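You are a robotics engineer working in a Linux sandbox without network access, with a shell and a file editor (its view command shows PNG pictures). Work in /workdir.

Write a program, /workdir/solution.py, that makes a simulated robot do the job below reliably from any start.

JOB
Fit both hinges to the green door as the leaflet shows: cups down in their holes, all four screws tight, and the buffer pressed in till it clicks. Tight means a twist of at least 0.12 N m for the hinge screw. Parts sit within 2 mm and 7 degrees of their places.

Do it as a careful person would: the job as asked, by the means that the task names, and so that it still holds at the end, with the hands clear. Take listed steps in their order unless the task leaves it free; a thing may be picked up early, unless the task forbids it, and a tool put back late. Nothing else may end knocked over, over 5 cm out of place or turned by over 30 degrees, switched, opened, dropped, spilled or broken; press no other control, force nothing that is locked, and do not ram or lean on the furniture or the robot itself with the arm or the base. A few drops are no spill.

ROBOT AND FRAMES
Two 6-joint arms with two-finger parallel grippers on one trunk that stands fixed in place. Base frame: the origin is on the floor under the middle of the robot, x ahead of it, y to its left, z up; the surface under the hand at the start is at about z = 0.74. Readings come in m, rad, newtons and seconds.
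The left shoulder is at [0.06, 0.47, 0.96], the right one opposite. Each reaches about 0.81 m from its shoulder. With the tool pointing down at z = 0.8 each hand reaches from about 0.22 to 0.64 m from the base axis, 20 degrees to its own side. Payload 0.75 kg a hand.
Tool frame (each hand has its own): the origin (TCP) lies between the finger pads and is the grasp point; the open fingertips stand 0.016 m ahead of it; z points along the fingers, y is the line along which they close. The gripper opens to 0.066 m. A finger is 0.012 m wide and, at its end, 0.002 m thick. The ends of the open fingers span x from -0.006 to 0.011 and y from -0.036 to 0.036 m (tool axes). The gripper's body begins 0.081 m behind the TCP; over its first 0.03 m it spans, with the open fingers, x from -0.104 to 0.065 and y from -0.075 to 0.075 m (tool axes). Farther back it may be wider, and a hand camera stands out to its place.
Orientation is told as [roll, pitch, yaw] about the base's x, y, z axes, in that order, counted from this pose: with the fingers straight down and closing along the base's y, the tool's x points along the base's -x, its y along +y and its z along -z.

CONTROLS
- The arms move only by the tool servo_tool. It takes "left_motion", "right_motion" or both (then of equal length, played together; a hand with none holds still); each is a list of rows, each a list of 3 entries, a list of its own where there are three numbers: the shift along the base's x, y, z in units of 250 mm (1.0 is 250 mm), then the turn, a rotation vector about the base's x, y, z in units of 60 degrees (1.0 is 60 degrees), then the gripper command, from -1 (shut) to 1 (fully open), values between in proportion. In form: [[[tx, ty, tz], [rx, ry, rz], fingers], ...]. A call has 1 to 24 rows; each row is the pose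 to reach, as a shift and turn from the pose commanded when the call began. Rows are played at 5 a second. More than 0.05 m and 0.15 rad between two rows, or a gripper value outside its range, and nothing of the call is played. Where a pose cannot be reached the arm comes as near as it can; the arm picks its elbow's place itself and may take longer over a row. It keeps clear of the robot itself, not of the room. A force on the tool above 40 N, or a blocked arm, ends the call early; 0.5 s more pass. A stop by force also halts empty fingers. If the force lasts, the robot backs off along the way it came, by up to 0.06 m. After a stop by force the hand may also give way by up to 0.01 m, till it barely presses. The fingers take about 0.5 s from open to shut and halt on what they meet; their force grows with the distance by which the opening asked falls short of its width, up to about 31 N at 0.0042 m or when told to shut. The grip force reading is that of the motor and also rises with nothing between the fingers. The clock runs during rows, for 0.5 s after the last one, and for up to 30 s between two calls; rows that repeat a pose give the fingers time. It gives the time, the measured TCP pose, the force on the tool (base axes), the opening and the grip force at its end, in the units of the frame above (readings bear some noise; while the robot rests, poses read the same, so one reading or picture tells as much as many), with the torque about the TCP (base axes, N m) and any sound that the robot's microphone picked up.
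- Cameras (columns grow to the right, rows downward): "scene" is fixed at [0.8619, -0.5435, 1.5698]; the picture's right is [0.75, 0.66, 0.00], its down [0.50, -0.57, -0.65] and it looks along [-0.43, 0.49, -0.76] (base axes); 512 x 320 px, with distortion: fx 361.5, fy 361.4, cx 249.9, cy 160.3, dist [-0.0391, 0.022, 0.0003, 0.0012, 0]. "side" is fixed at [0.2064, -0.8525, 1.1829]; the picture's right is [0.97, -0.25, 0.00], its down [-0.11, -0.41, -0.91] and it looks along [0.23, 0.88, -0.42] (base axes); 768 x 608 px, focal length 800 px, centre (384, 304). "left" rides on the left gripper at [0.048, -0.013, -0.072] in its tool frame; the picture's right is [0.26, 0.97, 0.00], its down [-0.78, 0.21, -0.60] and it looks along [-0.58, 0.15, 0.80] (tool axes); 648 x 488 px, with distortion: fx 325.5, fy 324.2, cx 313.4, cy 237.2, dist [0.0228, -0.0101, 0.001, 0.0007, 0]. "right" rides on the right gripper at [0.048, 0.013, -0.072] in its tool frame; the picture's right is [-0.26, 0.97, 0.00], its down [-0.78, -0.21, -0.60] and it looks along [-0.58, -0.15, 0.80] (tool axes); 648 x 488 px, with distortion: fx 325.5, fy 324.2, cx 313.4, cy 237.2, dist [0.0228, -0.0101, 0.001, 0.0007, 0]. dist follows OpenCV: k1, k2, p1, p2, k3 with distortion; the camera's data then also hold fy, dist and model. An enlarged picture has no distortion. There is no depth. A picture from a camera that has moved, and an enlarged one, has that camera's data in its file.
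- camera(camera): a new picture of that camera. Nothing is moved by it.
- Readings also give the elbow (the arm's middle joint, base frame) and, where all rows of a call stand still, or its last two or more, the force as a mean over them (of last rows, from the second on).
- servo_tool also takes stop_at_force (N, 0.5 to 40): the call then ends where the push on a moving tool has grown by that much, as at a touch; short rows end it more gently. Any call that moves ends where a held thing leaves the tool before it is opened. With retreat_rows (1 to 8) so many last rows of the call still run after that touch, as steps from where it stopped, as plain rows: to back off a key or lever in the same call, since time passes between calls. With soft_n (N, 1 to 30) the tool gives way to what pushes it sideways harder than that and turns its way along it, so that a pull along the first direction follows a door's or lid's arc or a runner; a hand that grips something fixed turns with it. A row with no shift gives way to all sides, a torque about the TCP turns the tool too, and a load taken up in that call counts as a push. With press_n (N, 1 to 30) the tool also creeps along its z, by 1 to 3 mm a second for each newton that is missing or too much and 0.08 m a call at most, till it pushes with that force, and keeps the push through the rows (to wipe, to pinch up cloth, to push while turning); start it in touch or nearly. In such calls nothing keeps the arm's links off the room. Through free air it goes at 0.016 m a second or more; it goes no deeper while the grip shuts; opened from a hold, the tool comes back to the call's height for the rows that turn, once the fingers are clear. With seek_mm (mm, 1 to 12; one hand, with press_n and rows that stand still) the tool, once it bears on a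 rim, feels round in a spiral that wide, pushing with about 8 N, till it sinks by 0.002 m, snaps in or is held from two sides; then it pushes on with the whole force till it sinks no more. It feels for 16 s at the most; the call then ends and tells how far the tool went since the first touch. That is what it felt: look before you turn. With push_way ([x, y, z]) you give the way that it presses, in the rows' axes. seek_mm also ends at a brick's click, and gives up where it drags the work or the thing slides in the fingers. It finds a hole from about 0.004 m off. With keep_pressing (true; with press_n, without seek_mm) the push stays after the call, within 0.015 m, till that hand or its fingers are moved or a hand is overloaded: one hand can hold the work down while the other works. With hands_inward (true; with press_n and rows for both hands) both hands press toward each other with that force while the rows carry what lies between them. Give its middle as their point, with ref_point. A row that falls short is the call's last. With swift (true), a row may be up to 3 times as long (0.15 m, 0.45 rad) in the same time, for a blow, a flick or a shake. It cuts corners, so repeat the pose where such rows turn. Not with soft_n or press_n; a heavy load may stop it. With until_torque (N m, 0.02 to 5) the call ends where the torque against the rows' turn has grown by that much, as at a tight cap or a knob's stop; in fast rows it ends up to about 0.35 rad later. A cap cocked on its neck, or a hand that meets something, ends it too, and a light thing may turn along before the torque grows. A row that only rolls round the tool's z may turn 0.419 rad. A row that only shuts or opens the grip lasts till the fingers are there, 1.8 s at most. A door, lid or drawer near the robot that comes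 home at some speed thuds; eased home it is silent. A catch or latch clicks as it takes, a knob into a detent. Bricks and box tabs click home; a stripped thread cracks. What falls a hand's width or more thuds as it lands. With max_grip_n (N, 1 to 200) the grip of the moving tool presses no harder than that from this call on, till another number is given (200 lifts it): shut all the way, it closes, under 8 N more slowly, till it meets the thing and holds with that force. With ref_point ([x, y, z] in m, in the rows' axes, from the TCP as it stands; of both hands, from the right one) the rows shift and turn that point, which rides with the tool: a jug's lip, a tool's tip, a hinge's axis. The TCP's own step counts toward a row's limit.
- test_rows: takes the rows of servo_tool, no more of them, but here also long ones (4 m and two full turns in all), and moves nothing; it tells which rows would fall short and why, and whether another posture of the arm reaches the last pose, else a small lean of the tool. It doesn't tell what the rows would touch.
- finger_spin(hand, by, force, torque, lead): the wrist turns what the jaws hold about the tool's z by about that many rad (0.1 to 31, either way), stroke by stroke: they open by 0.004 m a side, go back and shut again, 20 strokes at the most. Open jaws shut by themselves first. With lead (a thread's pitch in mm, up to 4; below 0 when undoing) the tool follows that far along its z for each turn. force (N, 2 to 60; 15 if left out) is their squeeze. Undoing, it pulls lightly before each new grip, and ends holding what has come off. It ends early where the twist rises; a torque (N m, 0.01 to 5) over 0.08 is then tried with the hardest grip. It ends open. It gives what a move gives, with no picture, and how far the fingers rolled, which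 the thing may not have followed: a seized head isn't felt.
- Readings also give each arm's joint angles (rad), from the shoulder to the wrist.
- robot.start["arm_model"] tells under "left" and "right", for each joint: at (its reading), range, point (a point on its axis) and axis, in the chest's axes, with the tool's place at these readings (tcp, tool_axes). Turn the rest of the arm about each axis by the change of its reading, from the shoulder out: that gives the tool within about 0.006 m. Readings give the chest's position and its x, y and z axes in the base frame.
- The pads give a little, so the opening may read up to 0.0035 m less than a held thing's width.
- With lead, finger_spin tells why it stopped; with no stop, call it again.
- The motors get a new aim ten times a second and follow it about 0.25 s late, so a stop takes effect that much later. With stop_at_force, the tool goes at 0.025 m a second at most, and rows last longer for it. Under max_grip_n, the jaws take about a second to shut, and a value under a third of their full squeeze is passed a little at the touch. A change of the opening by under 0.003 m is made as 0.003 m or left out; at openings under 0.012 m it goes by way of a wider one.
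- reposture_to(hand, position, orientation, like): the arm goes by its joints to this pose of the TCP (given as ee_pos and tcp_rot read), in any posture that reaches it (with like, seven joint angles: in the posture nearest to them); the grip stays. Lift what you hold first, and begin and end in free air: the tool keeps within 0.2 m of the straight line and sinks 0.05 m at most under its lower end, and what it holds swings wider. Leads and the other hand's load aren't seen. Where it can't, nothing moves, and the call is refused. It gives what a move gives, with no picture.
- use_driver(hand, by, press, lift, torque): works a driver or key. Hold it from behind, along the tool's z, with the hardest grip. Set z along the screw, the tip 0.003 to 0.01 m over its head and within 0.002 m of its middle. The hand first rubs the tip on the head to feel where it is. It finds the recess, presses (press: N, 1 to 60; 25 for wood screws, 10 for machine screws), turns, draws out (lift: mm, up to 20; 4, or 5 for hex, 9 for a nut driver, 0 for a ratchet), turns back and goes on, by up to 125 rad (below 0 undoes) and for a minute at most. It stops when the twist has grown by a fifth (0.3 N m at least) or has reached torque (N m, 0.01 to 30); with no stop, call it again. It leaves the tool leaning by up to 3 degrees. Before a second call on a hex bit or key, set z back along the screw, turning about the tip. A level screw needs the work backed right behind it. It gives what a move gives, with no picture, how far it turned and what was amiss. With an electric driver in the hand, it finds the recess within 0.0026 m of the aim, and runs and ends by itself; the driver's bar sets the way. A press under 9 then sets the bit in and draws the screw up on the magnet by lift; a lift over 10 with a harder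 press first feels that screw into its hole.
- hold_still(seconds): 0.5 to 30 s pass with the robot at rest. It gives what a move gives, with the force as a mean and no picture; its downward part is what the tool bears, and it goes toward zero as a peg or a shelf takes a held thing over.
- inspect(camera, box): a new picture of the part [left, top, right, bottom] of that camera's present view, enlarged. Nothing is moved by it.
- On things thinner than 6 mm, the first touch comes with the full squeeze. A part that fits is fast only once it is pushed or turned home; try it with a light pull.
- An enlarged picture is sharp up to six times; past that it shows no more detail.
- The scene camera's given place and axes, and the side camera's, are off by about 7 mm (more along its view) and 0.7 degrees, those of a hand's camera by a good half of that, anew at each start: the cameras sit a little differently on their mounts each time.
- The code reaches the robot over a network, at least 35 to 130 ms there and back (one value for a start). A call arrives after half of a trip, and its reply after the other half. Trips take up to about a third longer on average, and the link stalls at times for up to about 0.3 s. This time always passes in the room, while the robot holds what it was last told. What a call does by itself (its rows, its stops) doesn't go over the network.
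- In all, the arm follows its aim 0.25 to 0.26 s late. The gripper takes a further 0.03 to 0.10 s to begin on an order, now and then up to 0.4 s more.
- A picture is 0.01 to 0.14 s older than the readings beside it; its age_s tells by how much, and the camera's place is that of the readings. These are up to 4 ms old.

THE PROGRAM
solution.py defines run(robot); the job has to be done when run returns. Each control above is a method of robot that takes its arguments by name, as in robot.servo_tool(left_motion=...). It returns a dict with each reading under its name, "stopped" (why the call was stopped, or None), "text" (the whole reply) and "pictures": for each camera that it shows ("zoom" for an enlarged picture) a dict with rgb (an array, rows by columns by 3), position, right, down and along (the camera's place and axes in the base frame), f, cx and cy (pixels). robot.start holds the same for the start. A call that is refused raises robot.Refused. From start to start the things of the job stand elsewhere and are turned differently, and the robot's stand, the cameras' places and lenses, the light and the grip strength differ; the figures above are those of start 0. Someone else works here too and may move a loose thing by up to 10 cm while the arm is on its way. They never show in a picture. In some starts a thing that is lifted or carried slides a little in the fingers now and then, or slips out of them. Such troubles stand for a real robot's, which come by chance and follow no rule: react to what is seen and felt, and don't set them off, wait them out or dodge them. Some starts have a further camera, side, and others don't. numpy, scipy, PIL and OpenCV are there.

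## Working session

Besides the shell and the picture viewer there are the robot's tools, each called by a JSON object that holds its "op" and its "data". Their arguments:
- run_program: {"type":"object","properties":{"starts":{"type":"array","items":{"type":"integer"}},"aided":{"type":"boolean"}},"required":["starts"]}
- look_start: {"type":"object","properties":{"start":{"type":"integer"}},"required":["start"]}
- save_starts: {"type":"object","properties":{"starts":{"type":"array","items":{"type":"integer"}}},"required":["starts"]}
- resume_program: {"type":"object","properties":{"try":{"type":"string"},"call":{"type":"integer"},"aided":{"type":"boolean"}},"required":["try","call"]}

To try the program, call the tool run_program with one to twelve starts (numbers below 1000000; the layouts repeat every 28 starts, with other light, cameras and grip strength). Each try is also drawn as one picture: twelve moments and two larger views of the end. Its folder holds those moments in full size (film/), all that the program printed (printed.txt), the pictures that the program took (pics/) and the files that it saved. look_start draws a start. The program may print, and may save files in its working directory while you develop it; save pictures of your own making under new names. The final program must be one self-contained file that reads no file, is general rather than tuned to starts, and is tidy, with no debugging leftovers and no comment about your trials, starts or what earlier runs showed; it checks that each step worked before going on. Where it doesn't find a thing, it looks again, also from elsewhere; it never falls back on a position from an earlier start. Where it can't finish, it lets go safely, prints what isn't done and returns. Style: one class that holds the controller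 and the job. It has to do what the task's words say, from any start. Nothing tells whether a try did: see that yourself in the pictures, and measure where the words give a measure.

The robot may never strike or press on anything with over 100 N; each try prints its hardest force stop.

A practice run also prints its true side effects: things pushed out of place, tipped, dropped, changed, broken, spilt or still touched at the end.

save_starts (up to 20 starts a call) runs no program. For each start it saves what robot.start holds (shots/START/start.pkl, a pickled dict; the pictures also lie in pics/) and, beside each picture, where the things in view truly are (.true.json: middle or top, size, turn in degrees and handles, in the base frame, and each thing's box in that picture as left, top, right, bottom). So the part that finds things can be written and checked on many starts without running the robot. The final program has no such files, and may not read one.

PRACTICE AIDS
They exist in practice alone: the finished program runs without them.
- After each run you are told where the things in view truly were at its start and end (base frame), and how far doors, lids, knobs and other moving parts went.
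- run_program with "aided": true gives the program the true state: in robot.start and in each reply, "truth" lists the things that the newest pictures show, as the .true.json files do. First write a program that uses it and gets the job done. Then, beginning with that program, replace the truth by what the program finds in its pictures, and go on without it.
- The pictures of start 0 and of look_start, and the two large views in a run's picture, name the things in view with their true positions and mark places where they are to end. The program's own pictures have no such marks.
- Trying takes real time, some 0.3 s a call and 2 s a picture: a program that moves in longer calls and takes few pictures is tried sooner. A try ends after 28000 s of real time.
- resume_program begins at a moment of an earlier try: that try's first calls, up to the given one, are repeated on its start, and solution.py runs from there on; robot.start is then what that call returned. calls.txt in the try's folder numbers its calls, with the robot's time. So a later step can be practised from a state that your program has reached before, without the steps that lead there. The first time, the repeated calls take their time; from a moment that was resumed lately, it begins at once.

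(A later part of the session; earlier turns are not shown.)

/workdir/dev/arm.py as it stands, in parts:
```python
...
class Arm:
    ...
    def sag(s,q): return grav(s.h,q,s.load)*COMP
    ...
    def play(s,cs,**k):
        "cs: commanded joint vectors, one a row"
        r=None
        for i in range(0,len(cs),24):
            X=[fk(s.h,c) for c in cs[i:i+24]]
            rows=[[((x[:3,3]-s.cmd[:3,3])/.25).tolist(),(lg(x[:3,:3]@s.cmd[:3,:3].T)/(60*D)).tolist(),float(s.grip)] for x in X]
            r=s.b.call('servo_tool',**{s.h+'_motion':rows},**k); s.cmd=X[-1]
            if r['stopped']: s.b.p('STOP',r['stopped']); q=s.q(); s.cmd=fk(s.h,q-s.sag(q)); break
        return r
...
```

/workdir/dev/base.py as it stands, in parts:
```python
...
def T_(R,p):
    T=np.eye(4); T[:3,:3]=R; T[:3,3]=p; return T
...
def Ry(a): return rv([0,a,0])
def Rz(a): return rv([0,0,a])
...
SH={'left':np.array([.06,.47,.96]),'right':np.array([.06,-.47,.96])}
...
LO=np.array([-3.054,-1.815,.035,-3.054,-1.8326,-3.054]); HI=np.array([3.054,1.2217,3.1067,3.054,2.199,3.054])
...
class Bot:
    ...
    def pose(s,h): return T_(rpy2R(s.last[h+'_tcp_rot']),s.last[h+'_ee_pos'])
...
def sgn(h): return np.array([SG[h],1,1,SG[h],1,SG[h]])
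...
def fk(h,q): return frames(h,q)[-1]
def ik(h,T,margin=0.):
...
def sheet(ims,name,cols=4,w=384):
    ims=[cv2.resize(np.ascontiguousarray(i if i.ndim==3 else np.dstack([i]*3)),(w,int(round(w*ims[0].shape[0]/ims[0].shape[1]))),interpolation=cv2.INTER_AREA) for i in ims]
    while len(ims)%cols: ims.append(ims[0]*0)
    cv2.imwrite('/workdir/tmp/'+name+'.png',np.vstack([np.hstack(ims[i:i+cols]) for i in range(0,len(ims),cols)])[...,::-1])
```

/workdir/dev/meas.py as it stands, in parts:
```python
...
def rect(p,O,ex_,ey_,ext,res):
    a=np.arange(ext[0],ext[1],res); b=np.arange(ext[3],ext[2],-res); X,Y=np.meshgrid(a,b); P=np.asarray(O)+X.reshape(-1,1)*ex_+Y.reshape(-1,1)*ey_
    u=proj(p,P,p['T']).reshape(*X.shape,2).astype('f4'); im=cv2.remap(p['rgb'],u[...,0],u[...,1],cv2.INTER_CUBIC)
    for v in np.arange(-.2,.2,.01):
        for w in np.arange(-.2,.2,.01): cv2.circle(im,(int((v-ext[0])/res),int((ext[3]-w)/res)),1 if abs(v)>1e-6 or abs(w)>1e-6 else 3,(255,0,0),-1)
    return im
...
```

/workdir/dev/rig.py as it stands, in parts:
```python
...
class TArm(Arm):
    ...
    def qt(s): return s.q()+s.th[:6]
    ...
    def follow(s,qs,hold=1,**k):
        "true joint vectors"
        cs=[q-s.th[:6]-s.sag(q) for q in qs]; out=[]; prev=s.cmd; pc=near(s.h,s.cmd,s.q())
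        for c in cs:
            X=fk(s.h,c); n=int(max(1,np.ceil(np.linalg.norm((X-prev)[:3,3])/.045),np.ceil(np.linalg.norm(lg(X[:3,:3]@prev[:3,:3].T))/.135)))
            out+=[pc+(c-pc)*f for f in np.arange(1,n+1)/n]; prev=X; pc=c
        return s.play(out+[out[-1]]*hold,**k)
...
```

View /workdir/tmp/a.png

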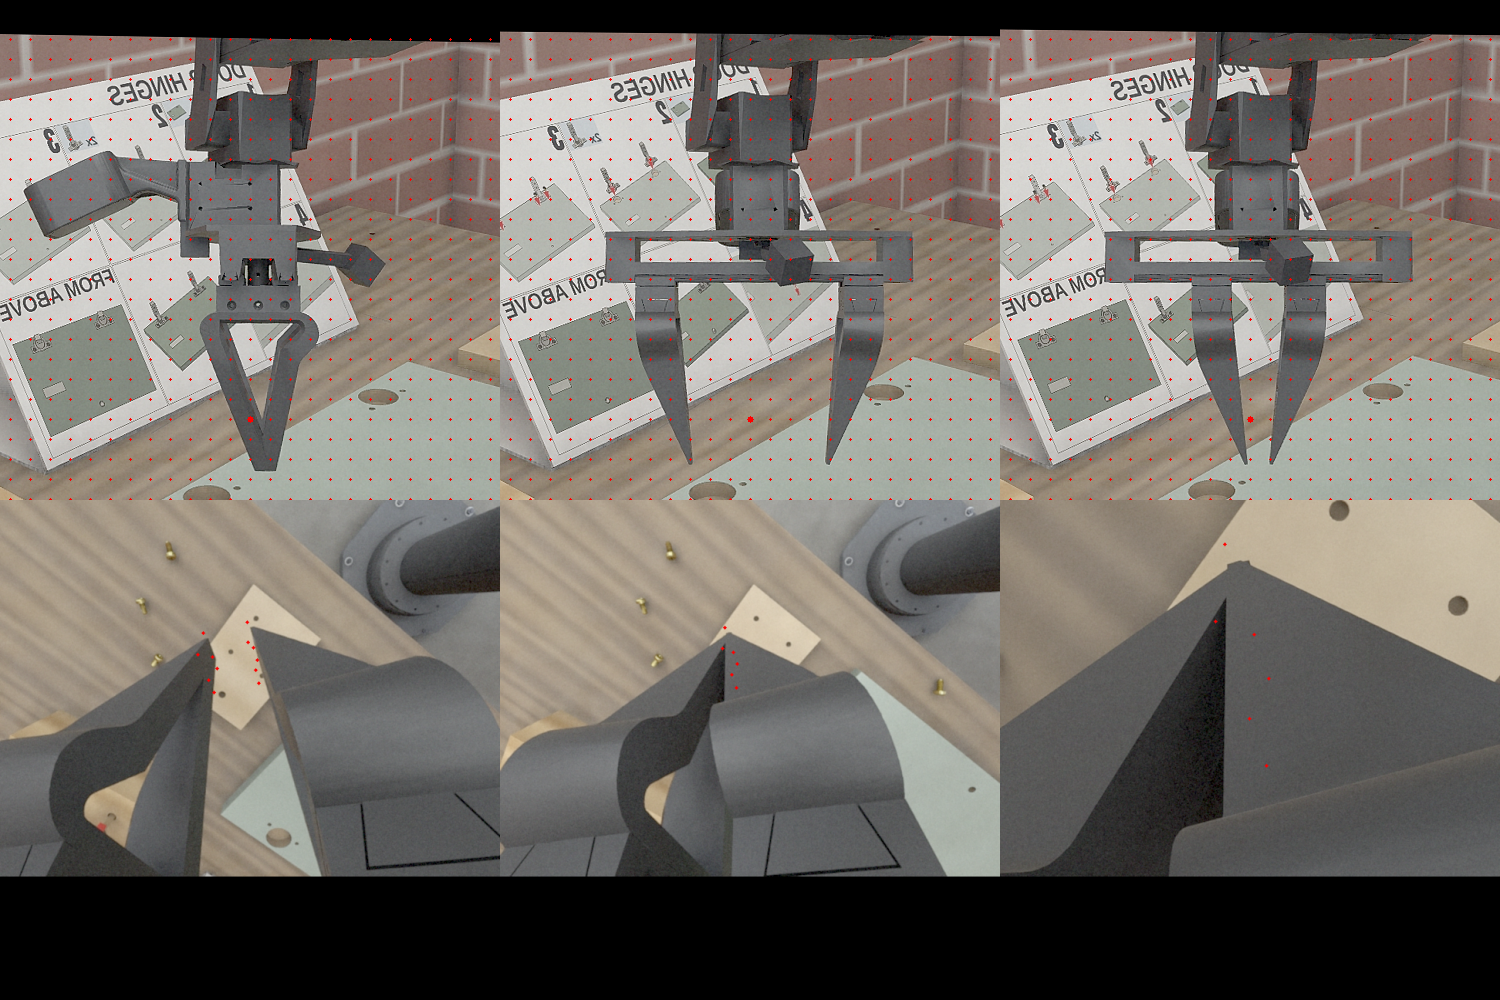

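```bash
cd /workdir
cd dev; cat > plan.py <<'E'
from rig import *
def chain(h,Q):
    A=np.atleast_2d(Q)*sgn(h); n=len(A); T=np.tile(np.eye(4),(n,1,1)); out=[]
    for j,(ax,p) in enumerate(((2,SH[h]),(1,[0,0,0]),(1,[.05955,0,.3]),(2,[0,0,.2]),(1,[0,0,.1]),(2,[0,0,.1997]))):
        M=np.tile(np.eye(4),(n,1,1)); c,s=np.cos(A[:,j]),np.sin(A[:,j]); a,b=((0,1) if ax==2 else (2,0))
        M[:,a,a]=c;M[:,b,b]=c;M[:,a,b]=-s;M[:,b,a]=s;M[:,:3,3]=p; T=T@M; out.append(T)
    return out
def hand_balls(w):
    B=[]
    for s in(1,-1):
        for xt,xb in((-.001,-.02),(.008,.021)):
            for f in(0,.07,.15,.25,.38,.52,.68,.85,1): r=.001+.011*f; B.append([xt+(xb-xt)*f,s*(w/2+.001+.016*f),.015-.069*f,r])
        B+=[[x,s*(w/2+.017),-.069,.014] for x in(-.01,.01)]
    B+=[[x,y,-.09,.016] for x in(-.007,.007) for y in np.linspace(-.064,.064,8)]
    B+=[[.052,y,-.086,.014] for y in(-.013,.013)]
    B+=[[x,y,z,.017] for x,z in((-.098,-.117),(-.076,-.128),(-.052,-.128)) for y in(-.01,.01)]
    B+=[[-.008,0,-.118,.032],[0,0,-.155,.034],[0,0,-.195,.036]]
    return np.array(B)
def balls(h,Q,w,held=None):
    F=chain(h,Q); B=hand_balls(w)
    if held is not None: B=np.vstack([B,held])
    fore=np.array([[0,0,z,.033] for z in np.arange(0,.29,.04)])
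    P=np.concatenate([np.einsum('nij,mj->nmi',T[:,:3,:3],b[:,:3])+T[:,None,:3,3] for T,b in((F[5],B),(F[2],fore))],1)
    return P,np.r_[B[:,3],fore[:,3]]
def boxdist(P,T,half):
    d=np.abs((P-T[:3,3])@T[:3,:3])-half; return np.linalg.norm(np.maximum(d,0),axis=-1)+np.minimum(d.max(-1),0)
def clear(h,Q,w,boxes,held=None,other=None):
    P,r=balls(h,Q,w,held); d=P[...,2]-.74
    for T,half in boxes: d=np.minimum(d,boxdist(P,T,half))
    d=(d-r).min(1)
    if other is not None: d=np.minimum(d,(np.linalg.norm(P[:,::3,None]-other[0][::3],axis=-1)-r[::3,None]-other[1][::3]).min((1,2))-.04)
    return d
def seg(a,b,step=.03): return a+(b-a)*np.linspace(0,1,int(np.ceil(abs(b-a).max()/step))+2)[:,None]
def route(h,a,b,cl,margin=.02,rng=np.random.default_rng(0)):
    ca,cb=cl(np.array([a,b]))
    def free(x,y):
        Q=seg(x,y); m=np.minimum(margin,np.minimum(ca-.002+.06*abs(Q-a).max(1),cb-.002+.06*abs(Q-b).max(1))); return (cl(Q)>m).all()
    if free(a,b): return [a,b]
    N=[[a],[b]]; par=[[-1],[-1]]
    def trace(k,i): return [] if i<0 else trace(k,par[k][i])+[N[k][i]]
    for it in range(1500):
        k=it%2; f=rng.random(); x=a+(b-a)*f+rng.normal(0,.2+it/1500,6)*[.5,1,1,1,1,1]+[0,-.2,-.1,0,0,0]; x=np.clip(x,np.maximum(LO+.05,[-9,-9,.4,-9,.25,-9]),HI-.05)
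        ids=[]
        for t in(k,1-k):
            i=int(np.argmin(np.linalg.norm(np.array(N[t])-x,axis=1)))
            if t==k and abs(x-N[t][i]).max()>.8: x=N[t][i]+(x-N[t][i])*.8/abs(x-N[t][i]).max()
            if not free(N[t][i],x): break
            N[t].append(x); par[t].append(i); ids.append(1)
        if len(ids)==2:
            P=trace(0,len(N[0])-1)+trace(1,len(N[1])-1)[::-1][1:]; out=[P[0]]; i=0
            while i<len(P)-1:
                i=next(j for j in range(len(P)-1,i,-1) if j==i+1 or free(P[i],P[j])); out.append(P[i])
            return out
def truth_boxes(things,skip=()):
    out=[]
    for t in things:
        if 'size' not in t or t['name'] in('leaflet',) or any(np.linalg.norm(np.array(t['centre'][:2])-np.array(s)[:2])<.012 for s in skip): continue
        half=np.array(t['size'])/2
        if t['tilt']>20: half=np.array([half.max(),half.max(),(t['foot_top_z'][1]-t['foot_top_z'][0])/2])
        out.append((T_(Rz(t['yaw']*D),t['centre']),half))
        if t['name']=='wall unit door': out.append((T_(Ry(-48*D),np.array(t['centre'])+[.33,.1,.124]),np.array([.17,.26,.01])))
    return out
def sols(h,T,margin=.06): return [q for q in ik(h,T,margin) if q[4]>.2 and q[2]>.3]
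def travel(A,T,boxes,held=None,**k):
    q=sols(A.h,T)[0] if np.ndim(T)==2 else T; w=A.b.last[A.h+'_width']
    P=route(A.h,A.qt(),q,lambda Q:clear(A.h,Q,w,boxes,held))
    Q=np.vstack([seg(a,b,.08)[1:] for a,b in zip(P[:-1],P[1:])]); r=A.follow(list(Q),**k)
    if abs(A.qt()-q).max()>.06: A.b.p('OFF',A.qt()-q)
    return r
E
python3 - <<'E'
s=open('arm.py').read()
s=s.replace("q=s.q(); s.cmd=fk(s.h,q-s.sag(q)); break","s.cmd=s.b.pose(s.h); break")
open('arm.py','w').write(s)
E
python3 -c "
from meas import *
P=pickle.load(open('../tmp/P011.pkl','rb')); x=np.array([1.,0,0]); y=np.array([0,1.,0]); z=np.array([0,0,1.])
ims=[rect(P[16],[.445,-.3,.758],x,y,(-.08,.08,-.08,.08),.00032),rect(P[17],[.445,-.3,.758],x,y,(-.06,.02,-.04,.04),.00016)]
a=np.array([np.cos(5*D),np.sin(5*D),0])
ims+=[rect(P[i],[.469,-.432,.7445],a,np.cross(z,a),(-.0125,.0125,-.0125,.0125),.00005) for i in (19,)]
sheet(ims,'a',3,500)"
```

```text
(no output)
```

View /workdir/tmp/a.png

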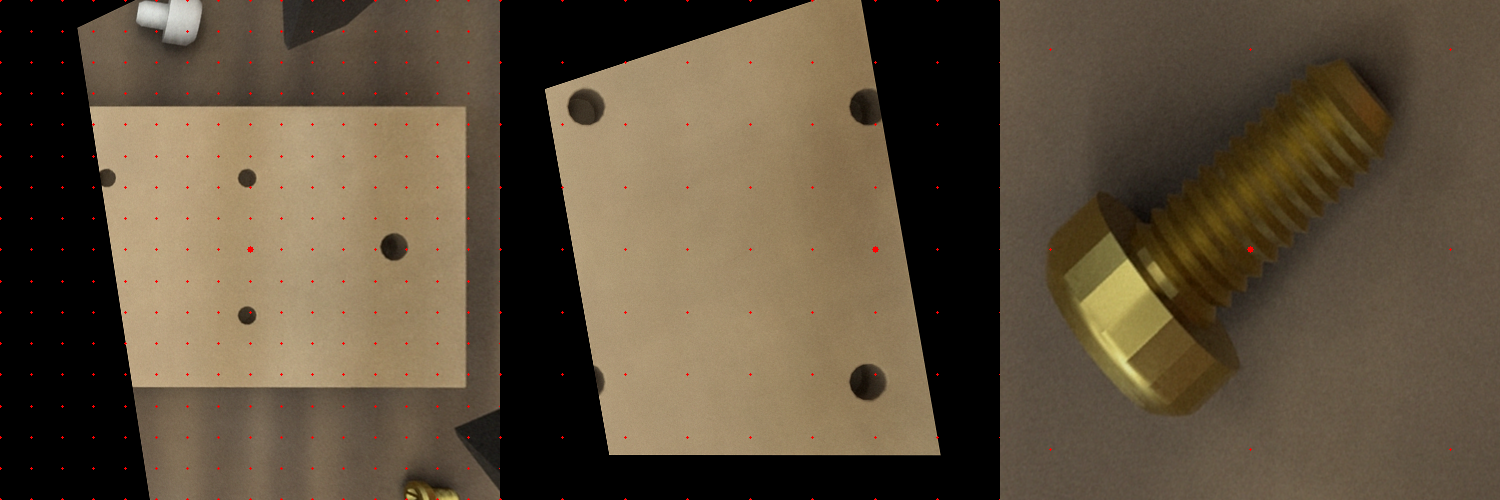

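```bash
cd /workdir; ls; ls dev runs; wc -l dev/*.py
```

```text
dev
pics
runs
shots
solution.py
start0
tmp
tools_list.py
dev:
__pycache__
arm.py
base.py
calib.py
door1.py
exp.py
fk.py
fr1.py
kin1.py
kin2.py
meas.py
plan.py
plot.py
rig.py

runs:
002_start1
004_start0
005_start0
006_start0
006_start9
007_start0
007_start9
008_start0
008_start9
009_start9
010_start9
011_start9
012_start9
   35 dev/arm.py
   97 dev/base.py
   77 dev/calib.py
   53 dev/door1.py
   13 dev/exp.py
   11 dev/fk.py
   17 dev/fr1.py
   14 dev/kin1.py
   34 dev/kin2.py
   20 dev/meas.py
   69 dev/plan.py
    7 dev/plot.py
   56 dev/rig.py
  503 total
```

```bash
cd /workdir; cat dev/base.py dev/arm.py dev/rig.py
```

```text
import numpy as np, cv2, pickle, time, json, os
from scipy.spatial.transform import Rotation as Rot
R0=np.diag([-1.,1,-1])
def rv(v): return Rot.from_rotvec(np.asarray(v,float)).as_matrix()
def lg(R): return Rot.from_matrix(R).as_rotvec()
def unit(v): v=np.asarray(v,float); return v/np.linalg.norm(v)
def T_(R,p):
    T=np.eye(4); T[:3,:3]=R; T[:3,3]=p; return T
def inv(T): return T_(T[:3,:3].T,-T[:3,:3].T@T[:3,3])
def ap(T,P): return np.asarray(P,float)@T[:3,:3].T+T[:3,3]
def Rx(a): return rv([a,0,0])
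def Ry(a): return rv([0,a,0])
def Rz(a): return rv([0,0,a])
def rpy2R(r): return Rot.from_euler('xyz',r).as_matrix()@R0
def R2rpy(R): return Rot.from_matrix(R@R0).as_euler('xyz')
D=np.pi/180
SH={'left':np.array([.06,.47,.96]),'right':np.array([.06,-.47,.96])}
SG={'left':-1,'right':1}
LO=np.array([-3.054,-1.815,.035,-3.054,-1.8326,-3.054]); HI=np.array([3.054,1.2217,3.1067,3.054,2.199,3.054])
def q6(q): return np.array([q[0],q[1],q[3],q[4],q[5],q[6]])
def q7(q): return [float(v) for v in (q[0],q[1],0,q[2],q[3],q[4],q[5])]
def camT(p):
    R=np.array([p['right'],p['down'],p['along']]).T
    U,_,V=np.linalg.svd(R); return T_(U@V,p['position'])
def proj(p,P,T=None):
    T=camT(p) if T is None else T
    Q=ap(inv(T),np.atleast_2d(P)); x=Q[:,0]/Q[:,2]; y=Q[:,1]/Q[:,2]
    if p.get('dist') is not None:
        k1,k2,p1,p2,k3=p['dist']; r=x*x+y*y; s=1+k1*r+k2*r*r+k3*r**3
        x,y=x*s+2*p1*x*y+p2*(r+2*x*x),y*s+p1*(r+2*y*y)+2*p2*x*y
    return np.c_[x*p['f']+p['cx'],y*p.get('fy',p['f'])+p['cy']]
def rays(p,uv,T=None):
    T=camT(p) if T is None else T
    uv=np.atleast_2d(np.asarray(uv,float))
    K=np.array([[p['f'],0,p['cx']],[0,p.get('fy',p['f']),p['cy']],[0,0,1]])
    d=p.get('dist'); n=cv2.undistortPoints(uv[:,None],K,np.asarray(d,float) if d is not None else None)[:,0]
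    return np.c_[n,np.ones(len(n))]@T[:3,:3].T
def onz(p,uv,z,T=None):
    T=camT(p) if T is None else T
    r=rays(p,uv,T); return T[:3,3]+r*((z-T[2,3])/r[:,2])[:,None]
def loadpic(f):
    p=json.load(open(f.replace('.png','.json'))); p['rgb']=cv2.imread(f)[...,::-1].copy(); return p
class Bot:
    def __init__(s,robot):
        s.r=robot; s.last=dict(robot.start); s.grip={h:(1. if s.last[h+'_width']>.06 else -1.) for h in SH}; s.log=open('log.txt','a'); s.rec=[]
    def p(s,*a):
        print(*a,file=s.log,flush=True)
    def call(s,name,**k):
        r=getattr(s.r,name)(**k)
        s.last.update({a:b for a,b in r.items() if a not in('pictures',)})
        return r
    def pose(s,h): return T_(rpy2R(s.last[h+'_tcp_rot']),s.last[h+'_ee_pos'])
    def q(s,h): return q6(s.last[h+'_joint angles'])
    def shift(s,h,dp=(0,0,0),dr=(0,0,0),grip=None,step=.03,astep=.12,hold=0,**k):
        dp=np.asarray(dp,float); dr=np.asarray(dr,float)
        if grip is not None: s.grip[h]=grip
        n=int(max(1,np.ceil(np.linalg.norm(dp)/step),np.ceil(np.linalg.norm(dr)/astep)))
        m=int(np.ceil(n/(24-hold))); n=int(np.ceil(n/m))
        for j in range(m):
            rows=[[(dp/m*f/.25).tolist(),(dr/m*f/(60*D)).tolist(),float(s.grip[h])] for f in list(np.arange(1,n+1)/n)+[1]*(hold if j==m-1 else 0)]
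            r=s.call('servo_tool',**{h+'_motion':rows},**k)
            if r['stopped']: s.p('STOP',r['stopped']); break
        return r
    def goto(s,h,T,n=1,**k):
        for i in range(n):
            C=s.pose(h); r=s.shift(h,T[:3,3]-C[:3,3],lg(T[:3,:3]@C[:3,:3].T),**k)
        return r
    def save(s,name,obj): pickle.dump(obj,open(name+'.pkl','wb'))
def sgn(h): return np.array([SG[h],1,1,SG[h],1,SG[h]])
def frames(h,q):
    a=np.asarray(q)*sgn(h); F=[]; T=T_(Rz(a[0]),SH[h]); F.append(T)
    for R,p in((Ry(a[1]),[0,0,0]),(Ry(a[2]),[.05955,0,.3]),(Rz(a[3]),[0,0,.2]),(Ry(a[4]),[0,0,.1]),(Rz(a[5]),[0,0,.1047]),(np.eye(3),[0,0,.095])):
        T=T@T_(R,p); F.append(T)
    return F
def fk(h,q): return frames(h,q)[-1]
def ik(h,T,margin=0.):
    w=T[:3,3]-.1997*T[:3,2]-SH[h]; a0=np.arctan2(w[1],w[0]); r=np.hypot(w[0],w[1]); d=np.linalg.norm(w)
    L1=np.hypot(.3,.05955); L2=.3; off=np.arctan2(.05955,.3)
    c=(d*d-L1*L1-L2*L2)/(2*L1*L2)
    if abs(c)>1: return []
    e=np.arccos(c); a2=e+off; a1=np.arctan2(r,w[2])-np.arctan2(L2*np.sin(e),L1+L2*np.cos(e))-off
    M=(Rz(a0)@Ry(a1+a2)).T@T[:3,:3]; out=[]
    b=np.arccos(np.clip(M[2,2],-1,1))
    for s in(1,-1):
        if b<1e-4: a3=0; a5=np.arctan2(M[1,0],M[0,0])
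        else: a3=np.arctan2(s*M[1,2],s*M[0,2]); a5=np.arctan2(s*M[2,1],-s*M[2,0])
        q=np.array([a0,a1,a2,a3,s*b,a5])*sgn(h)
        if (q>LO+margin).all() and (q<HI-margin).all(): out.append(q)
    return out
def toolR(az,tilt,roll):
    "lean: fingers point towards azimuth az, tilt from straight down; roll 0 = camera underneath"
    return Rz(az)@Ry(-tilt)@R0@Rz(roll)
CAMT={'left':(np.array([.048,-.013,-.072]),[.26,.97,0],[-.78,.21,-.6],[-.58,.15,.8]),'right':(np.array([.048,.013,-.072]),[-.26,.97,0],[-.78,-.21,-.6],[-.58,-.15,.8])}
def sheet(ims,name,cols=4,w=384):
    ims=[cv2.resize(np.ascontiguousarray(i if i.ndim==3 else np.dstack([i]*3)),(w,int(round(w*ims[0].shape[0]/ims[0].shape[1]))),interpolation=cv2.INTER_AREA) for i in ims]
    while len(ims)%cols: ims.append(ims[0]*0)
    cv2.imwrite('/workdir/tmp/'+name+'.png',np.vstack([np.hstack(ims[i:i+cols]) for i in range(0,len(ims),cols)])[...,::-1])
from base import *
TC={'left':T_(rv([-0.5439,-0.4187,1.2643]),[.04828,-.01277,-.07266]),'right':T_(rv([-0.4485,-0.5827,1.7593]),[.04824,.01277,-.07203])}
def axes(h,F): return np.array([F[0][:3,2],F[1][:3,1],F[2][:3,1],F[3][:3,2],F[4][:3,1],F[5][:3,2]])*sgn(h)[:,None]
def jac(h,q,pt=(0,0,0)):
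    F=frames(h,q); a=axes(h,F); p=ap(F[-1],pt); return np.vstack([np.cross(a,p-np.array([f[:3,3] for f in F[:6]])).T,a.T])
def grav(h,q,load=0):
    F=frames(h,q); a=axes(h,F); com=[ap(F[1],[.02,0,.2]),ap(F[2],[0,0,.1]),ap(F[3],[0,0,.05]),ap(F[4],[0,0,.05]),ap(F[5],[-.015,0,0.0]),F[6][:3,3]]; m=[.8,.32,.41,.12,.6,load]
    return np.array([sum(np.cross(c-F[j][:3,3],[0,0,-9.81*mm])@a[j] for k,(c,mm) in enumerate(zip(com,m)) if k+1>=j) for j in range(6)])
def near(h,T,q,it=6):
    q=np.array(q,float)
    for _ in range(it):
        C=fk(h,q); e=np.r_[T[:3,3]-C[:3,3],lg(T[:3,:3]@C[:3,:3].T)]; J=jac(h,q); q+=np.linalg.solve(J.T@J+1e-6*np.eye(6),J.T@e)
    return q
COMP=np.array([0,3.05,2.8,5,5,0])*1e-3
class Arm:
    def __init__(s,bot,h):
        s.b=bot; s.h=h; s.dq=np.zeros(6); s.mount=np.eye(4); s.load=0.; s.grip=1.; s.cmd=fk(h,s.q()-s.sag(s.q()))
    def q(s):
        q=s.b.q(s.h); T=s.b.pose(s.h); C=fk(s.h,q); J=jac(s.h,q); W=np.array([1e4]*3+[2e3]*3)
        e=np.r_[T[:3,3]-C[:3,3],lg(T[:3,:3]@C[:3,:3].T)]*W; J=J*W[:,None]
        return q+np.linalg.solve(J.T@J+np.eye(6)/.0006**2,J.T@e)
    def sag(s,q): return grav(s.h,q,s.load)*COMP
    def band(s,q):
        g=abs(grav(s.h,q,s.load)); return np.array([5,2+1.6*g[1],2.5+1.6*g[2],3,3,4])*1e-3
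    def play(s,cs,**k):
        "cs: commanded joint vectors, one a row"
        r=None
        for i in range(0,len(cs),24):
            X=[fk(s.h,c) for c in cs[i:i+24]]
            rows=[[((x[:3,3]-s.cmd[:3,3])/.25).tolist(),(lg(x[:3,:3]@s.cmd[:3,:3].T)/(60*D)).tolist(),float(s.grip)] for x in X]
            r=s.b.call('servo_tool',**{s.h+'_motion':rows},**k); s.cmd=X[-1]
            if r['stopped']: s.b.p('STOP',r['stopped']); s.cmd=s.b.pose(s.h); break
        return r
    def repost(s,q):
        T=fk(s.h,q-s.sag(q)); r=s.b.call('reposture_to',hand=s.h,position=T[:3,3].tolist(),orientation=R2rpy(T[:3,:3]).tolist(),like=q7(q)); s.cmd=T; return r
from calib import *
class TArm(Arm):
    def __init__(s,bot,h,th):
        super().__init__(bot,h); s.th=th; s.grip=bot.grip[h]
    def qt(s): return s.q()+s.th[:6]
    def T(s): return fk(s.h,s.qt())
    def follow(s,qs,hold=1,**k):
        "true joint vectors"
        cs=[q-s.th[:6]-s.sag(q) for q in qs]; out=[]; prev=s.cmd; pc=near(s.h,s.cmd,s.q())
        for c in cs:
            X=fk(s.h,c); n=int(max(1,np.ceil(np.linalg.norm((X-prev)[:3,3])/.045),np.ceil(np.linalg.norm(lg(X[:3,:3]@prev[:3,:3].T))/.135)))
            out+=[pc+(c-pc)*f for f in np.arange(1,n+1)/n]; prev=X; pc=c
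        return s.play(out+[out[-1]]*hold,**k)
    def jmove(s,q,step=.07,**k):
        q0=s.qt(); n=int(np.ceil(abs(q-q0).max()/step)); return s.follow([q0+(q-q0)*f for f in np.arange(1,n+1)/n],**k)
    def line(s,T,step=.02,astep=.08,**k):
        q=s.qt(); C=fk(s.h,q); d=(T-C)[:3,3]; r=lg(T[:3,:3]@C[:3,:3].T); n=int(max(1,np.ceil(np.linalg.norm(d)/step),np.ceil(np.linalg.norm(r)/astep))); qs=[]
        for f in np.arange(1,n+1)/n:
            q=near(s.h,T_(rv(r*f)@C[:3,:3],C[:3,3]+d*f),q); qs.append(q)
        return s.follow(qs,**k)
    def up(s,dz,**k): T=s.T(); T[2,3]+=dz; return s.line(T,**k)
    def sol(s,T,margin=.05):
        S=ik(s.h,T,margin); q=s.qt(); return min(S,key=lambda x:abs(x-q).sum()) if S else None
    def go(s,T,**k): return s.jmove(s.sol(T),**k)
    def fine(s,T,pt=(0,0,0),tol=.0005,n=8):
        goal=ap(T,pt); qs=near(s.h,T,s.qt()); gain=np.ones(6)
        for i in range(n):
            q=s.qt(); C=fk(s.h,q); e=goal-ap(C,pt); er=lg(T[:3,:3]@C[:3,:3].T)
            if np.linalg.norm(e)<tol: break
            J=jac(s.h,q,pt); W=np.array([1,1,1,.03,.03,.03]); J=J*W[:,None]; d=np.linalg.solve(J.T@J+np.diag([1,1,1,6,6,6])*.02**2,J.T@(np.r_[e,er]*W))
            c=q+d-s.th[:6]-s.sag(q); B=s.band(q)*np.clip(d/.001,-1,1)*[1,1,1,.6,.3,.6]
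            s.play([c+B,c+B,c])
        return (ap(s.T(),pt)-goal)*1e3
    def hand(s,w,n=4,**k):
        s.grip=float(np.clip(w/.033-1,-1,1)); return s.b.call('servo_tool',**{s.h+'_motion':[[[0,0,0],[0,0,0],s.grip]]*n},**k)
    def fix(s,p):
        p['q']=readq(s.h,p,s.q()); p['T']=cam_of(s.h,p['q'],s.th); p['tool']=fk(s.h,p['q']+s.th[:6]); p['h']=s.h; p['width']=s.b.last[s.h+'_width']; return p
    def pic(s): return s.fix(s.b.call('camera',camera=s.h)['pictures'][s.h])
    def zoom(s,P,size):
        p=dict(s.b.r.start0[s.h]); T=cam_of(s.h,s.q(),s.th); u=proj(p,P,T)[0]; w=np.clip(p['f']*size/np.linalg.norm(P-T[:3,3]),108,600); hh=w*488/648
        x=np.clip(u[0]-w/2,0,648-w); y=np.clip(u[1]-hh/2,0,488-hh)
        return s.fix(s.b.call('inspect',camera=s.h,box=[int(x),int(y),int(x+w),int(y+hh)])['pictures']['zoom'])
def fixedzoom(b,cam,P,size):
    p=b.r.start0[cam]; T=camT(p); u=proj(p,P,T)[0]; H,W=p['rgb'].shape[:2]; w=np.clip(p['f']*size/np.linalg.norm(P-T[:3,3]),W/6,W); hh=w*H/W
    x=np.clip(u[0]-w/2,0,W-w); y=np.clip(u[1]-hh/2,0,H-hh)
    return b.call('inspect',camera=cam,box=[int(x),int(y),int(x+w),int(y+hh)])['pictures']['zoom']
def setup(robot,st):
    b=Bot(robot); th=pickle.load(open(f'/workdir/tmp/th{st}.pkl','rb')); d=pickle.load(open(f'/workdir/shots/{st}/start.pkl','rb')); robot.start0=d['pictures']
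    things={}
    import glob
    for f in glob.glob(f'/workdir/shots/{st}/pics/*.true.json'):
        for t in json.load(open(f))['things']: things[(t['name'],tuple(t['centre']))]=t
    return b,TArm(b,'left',th['left']),TArm(b,'right',th['right']),[things[k] for k in sorted(things)]
def aim(P,d,az,tilt,roll):
    R=toolR(az,tilt,roll); return T_(R,np.asarray(P)-R[:,2]*d)
def truth(b,name): return [t for t in b.last['truth'] if t['name'].startswith(name)]
```

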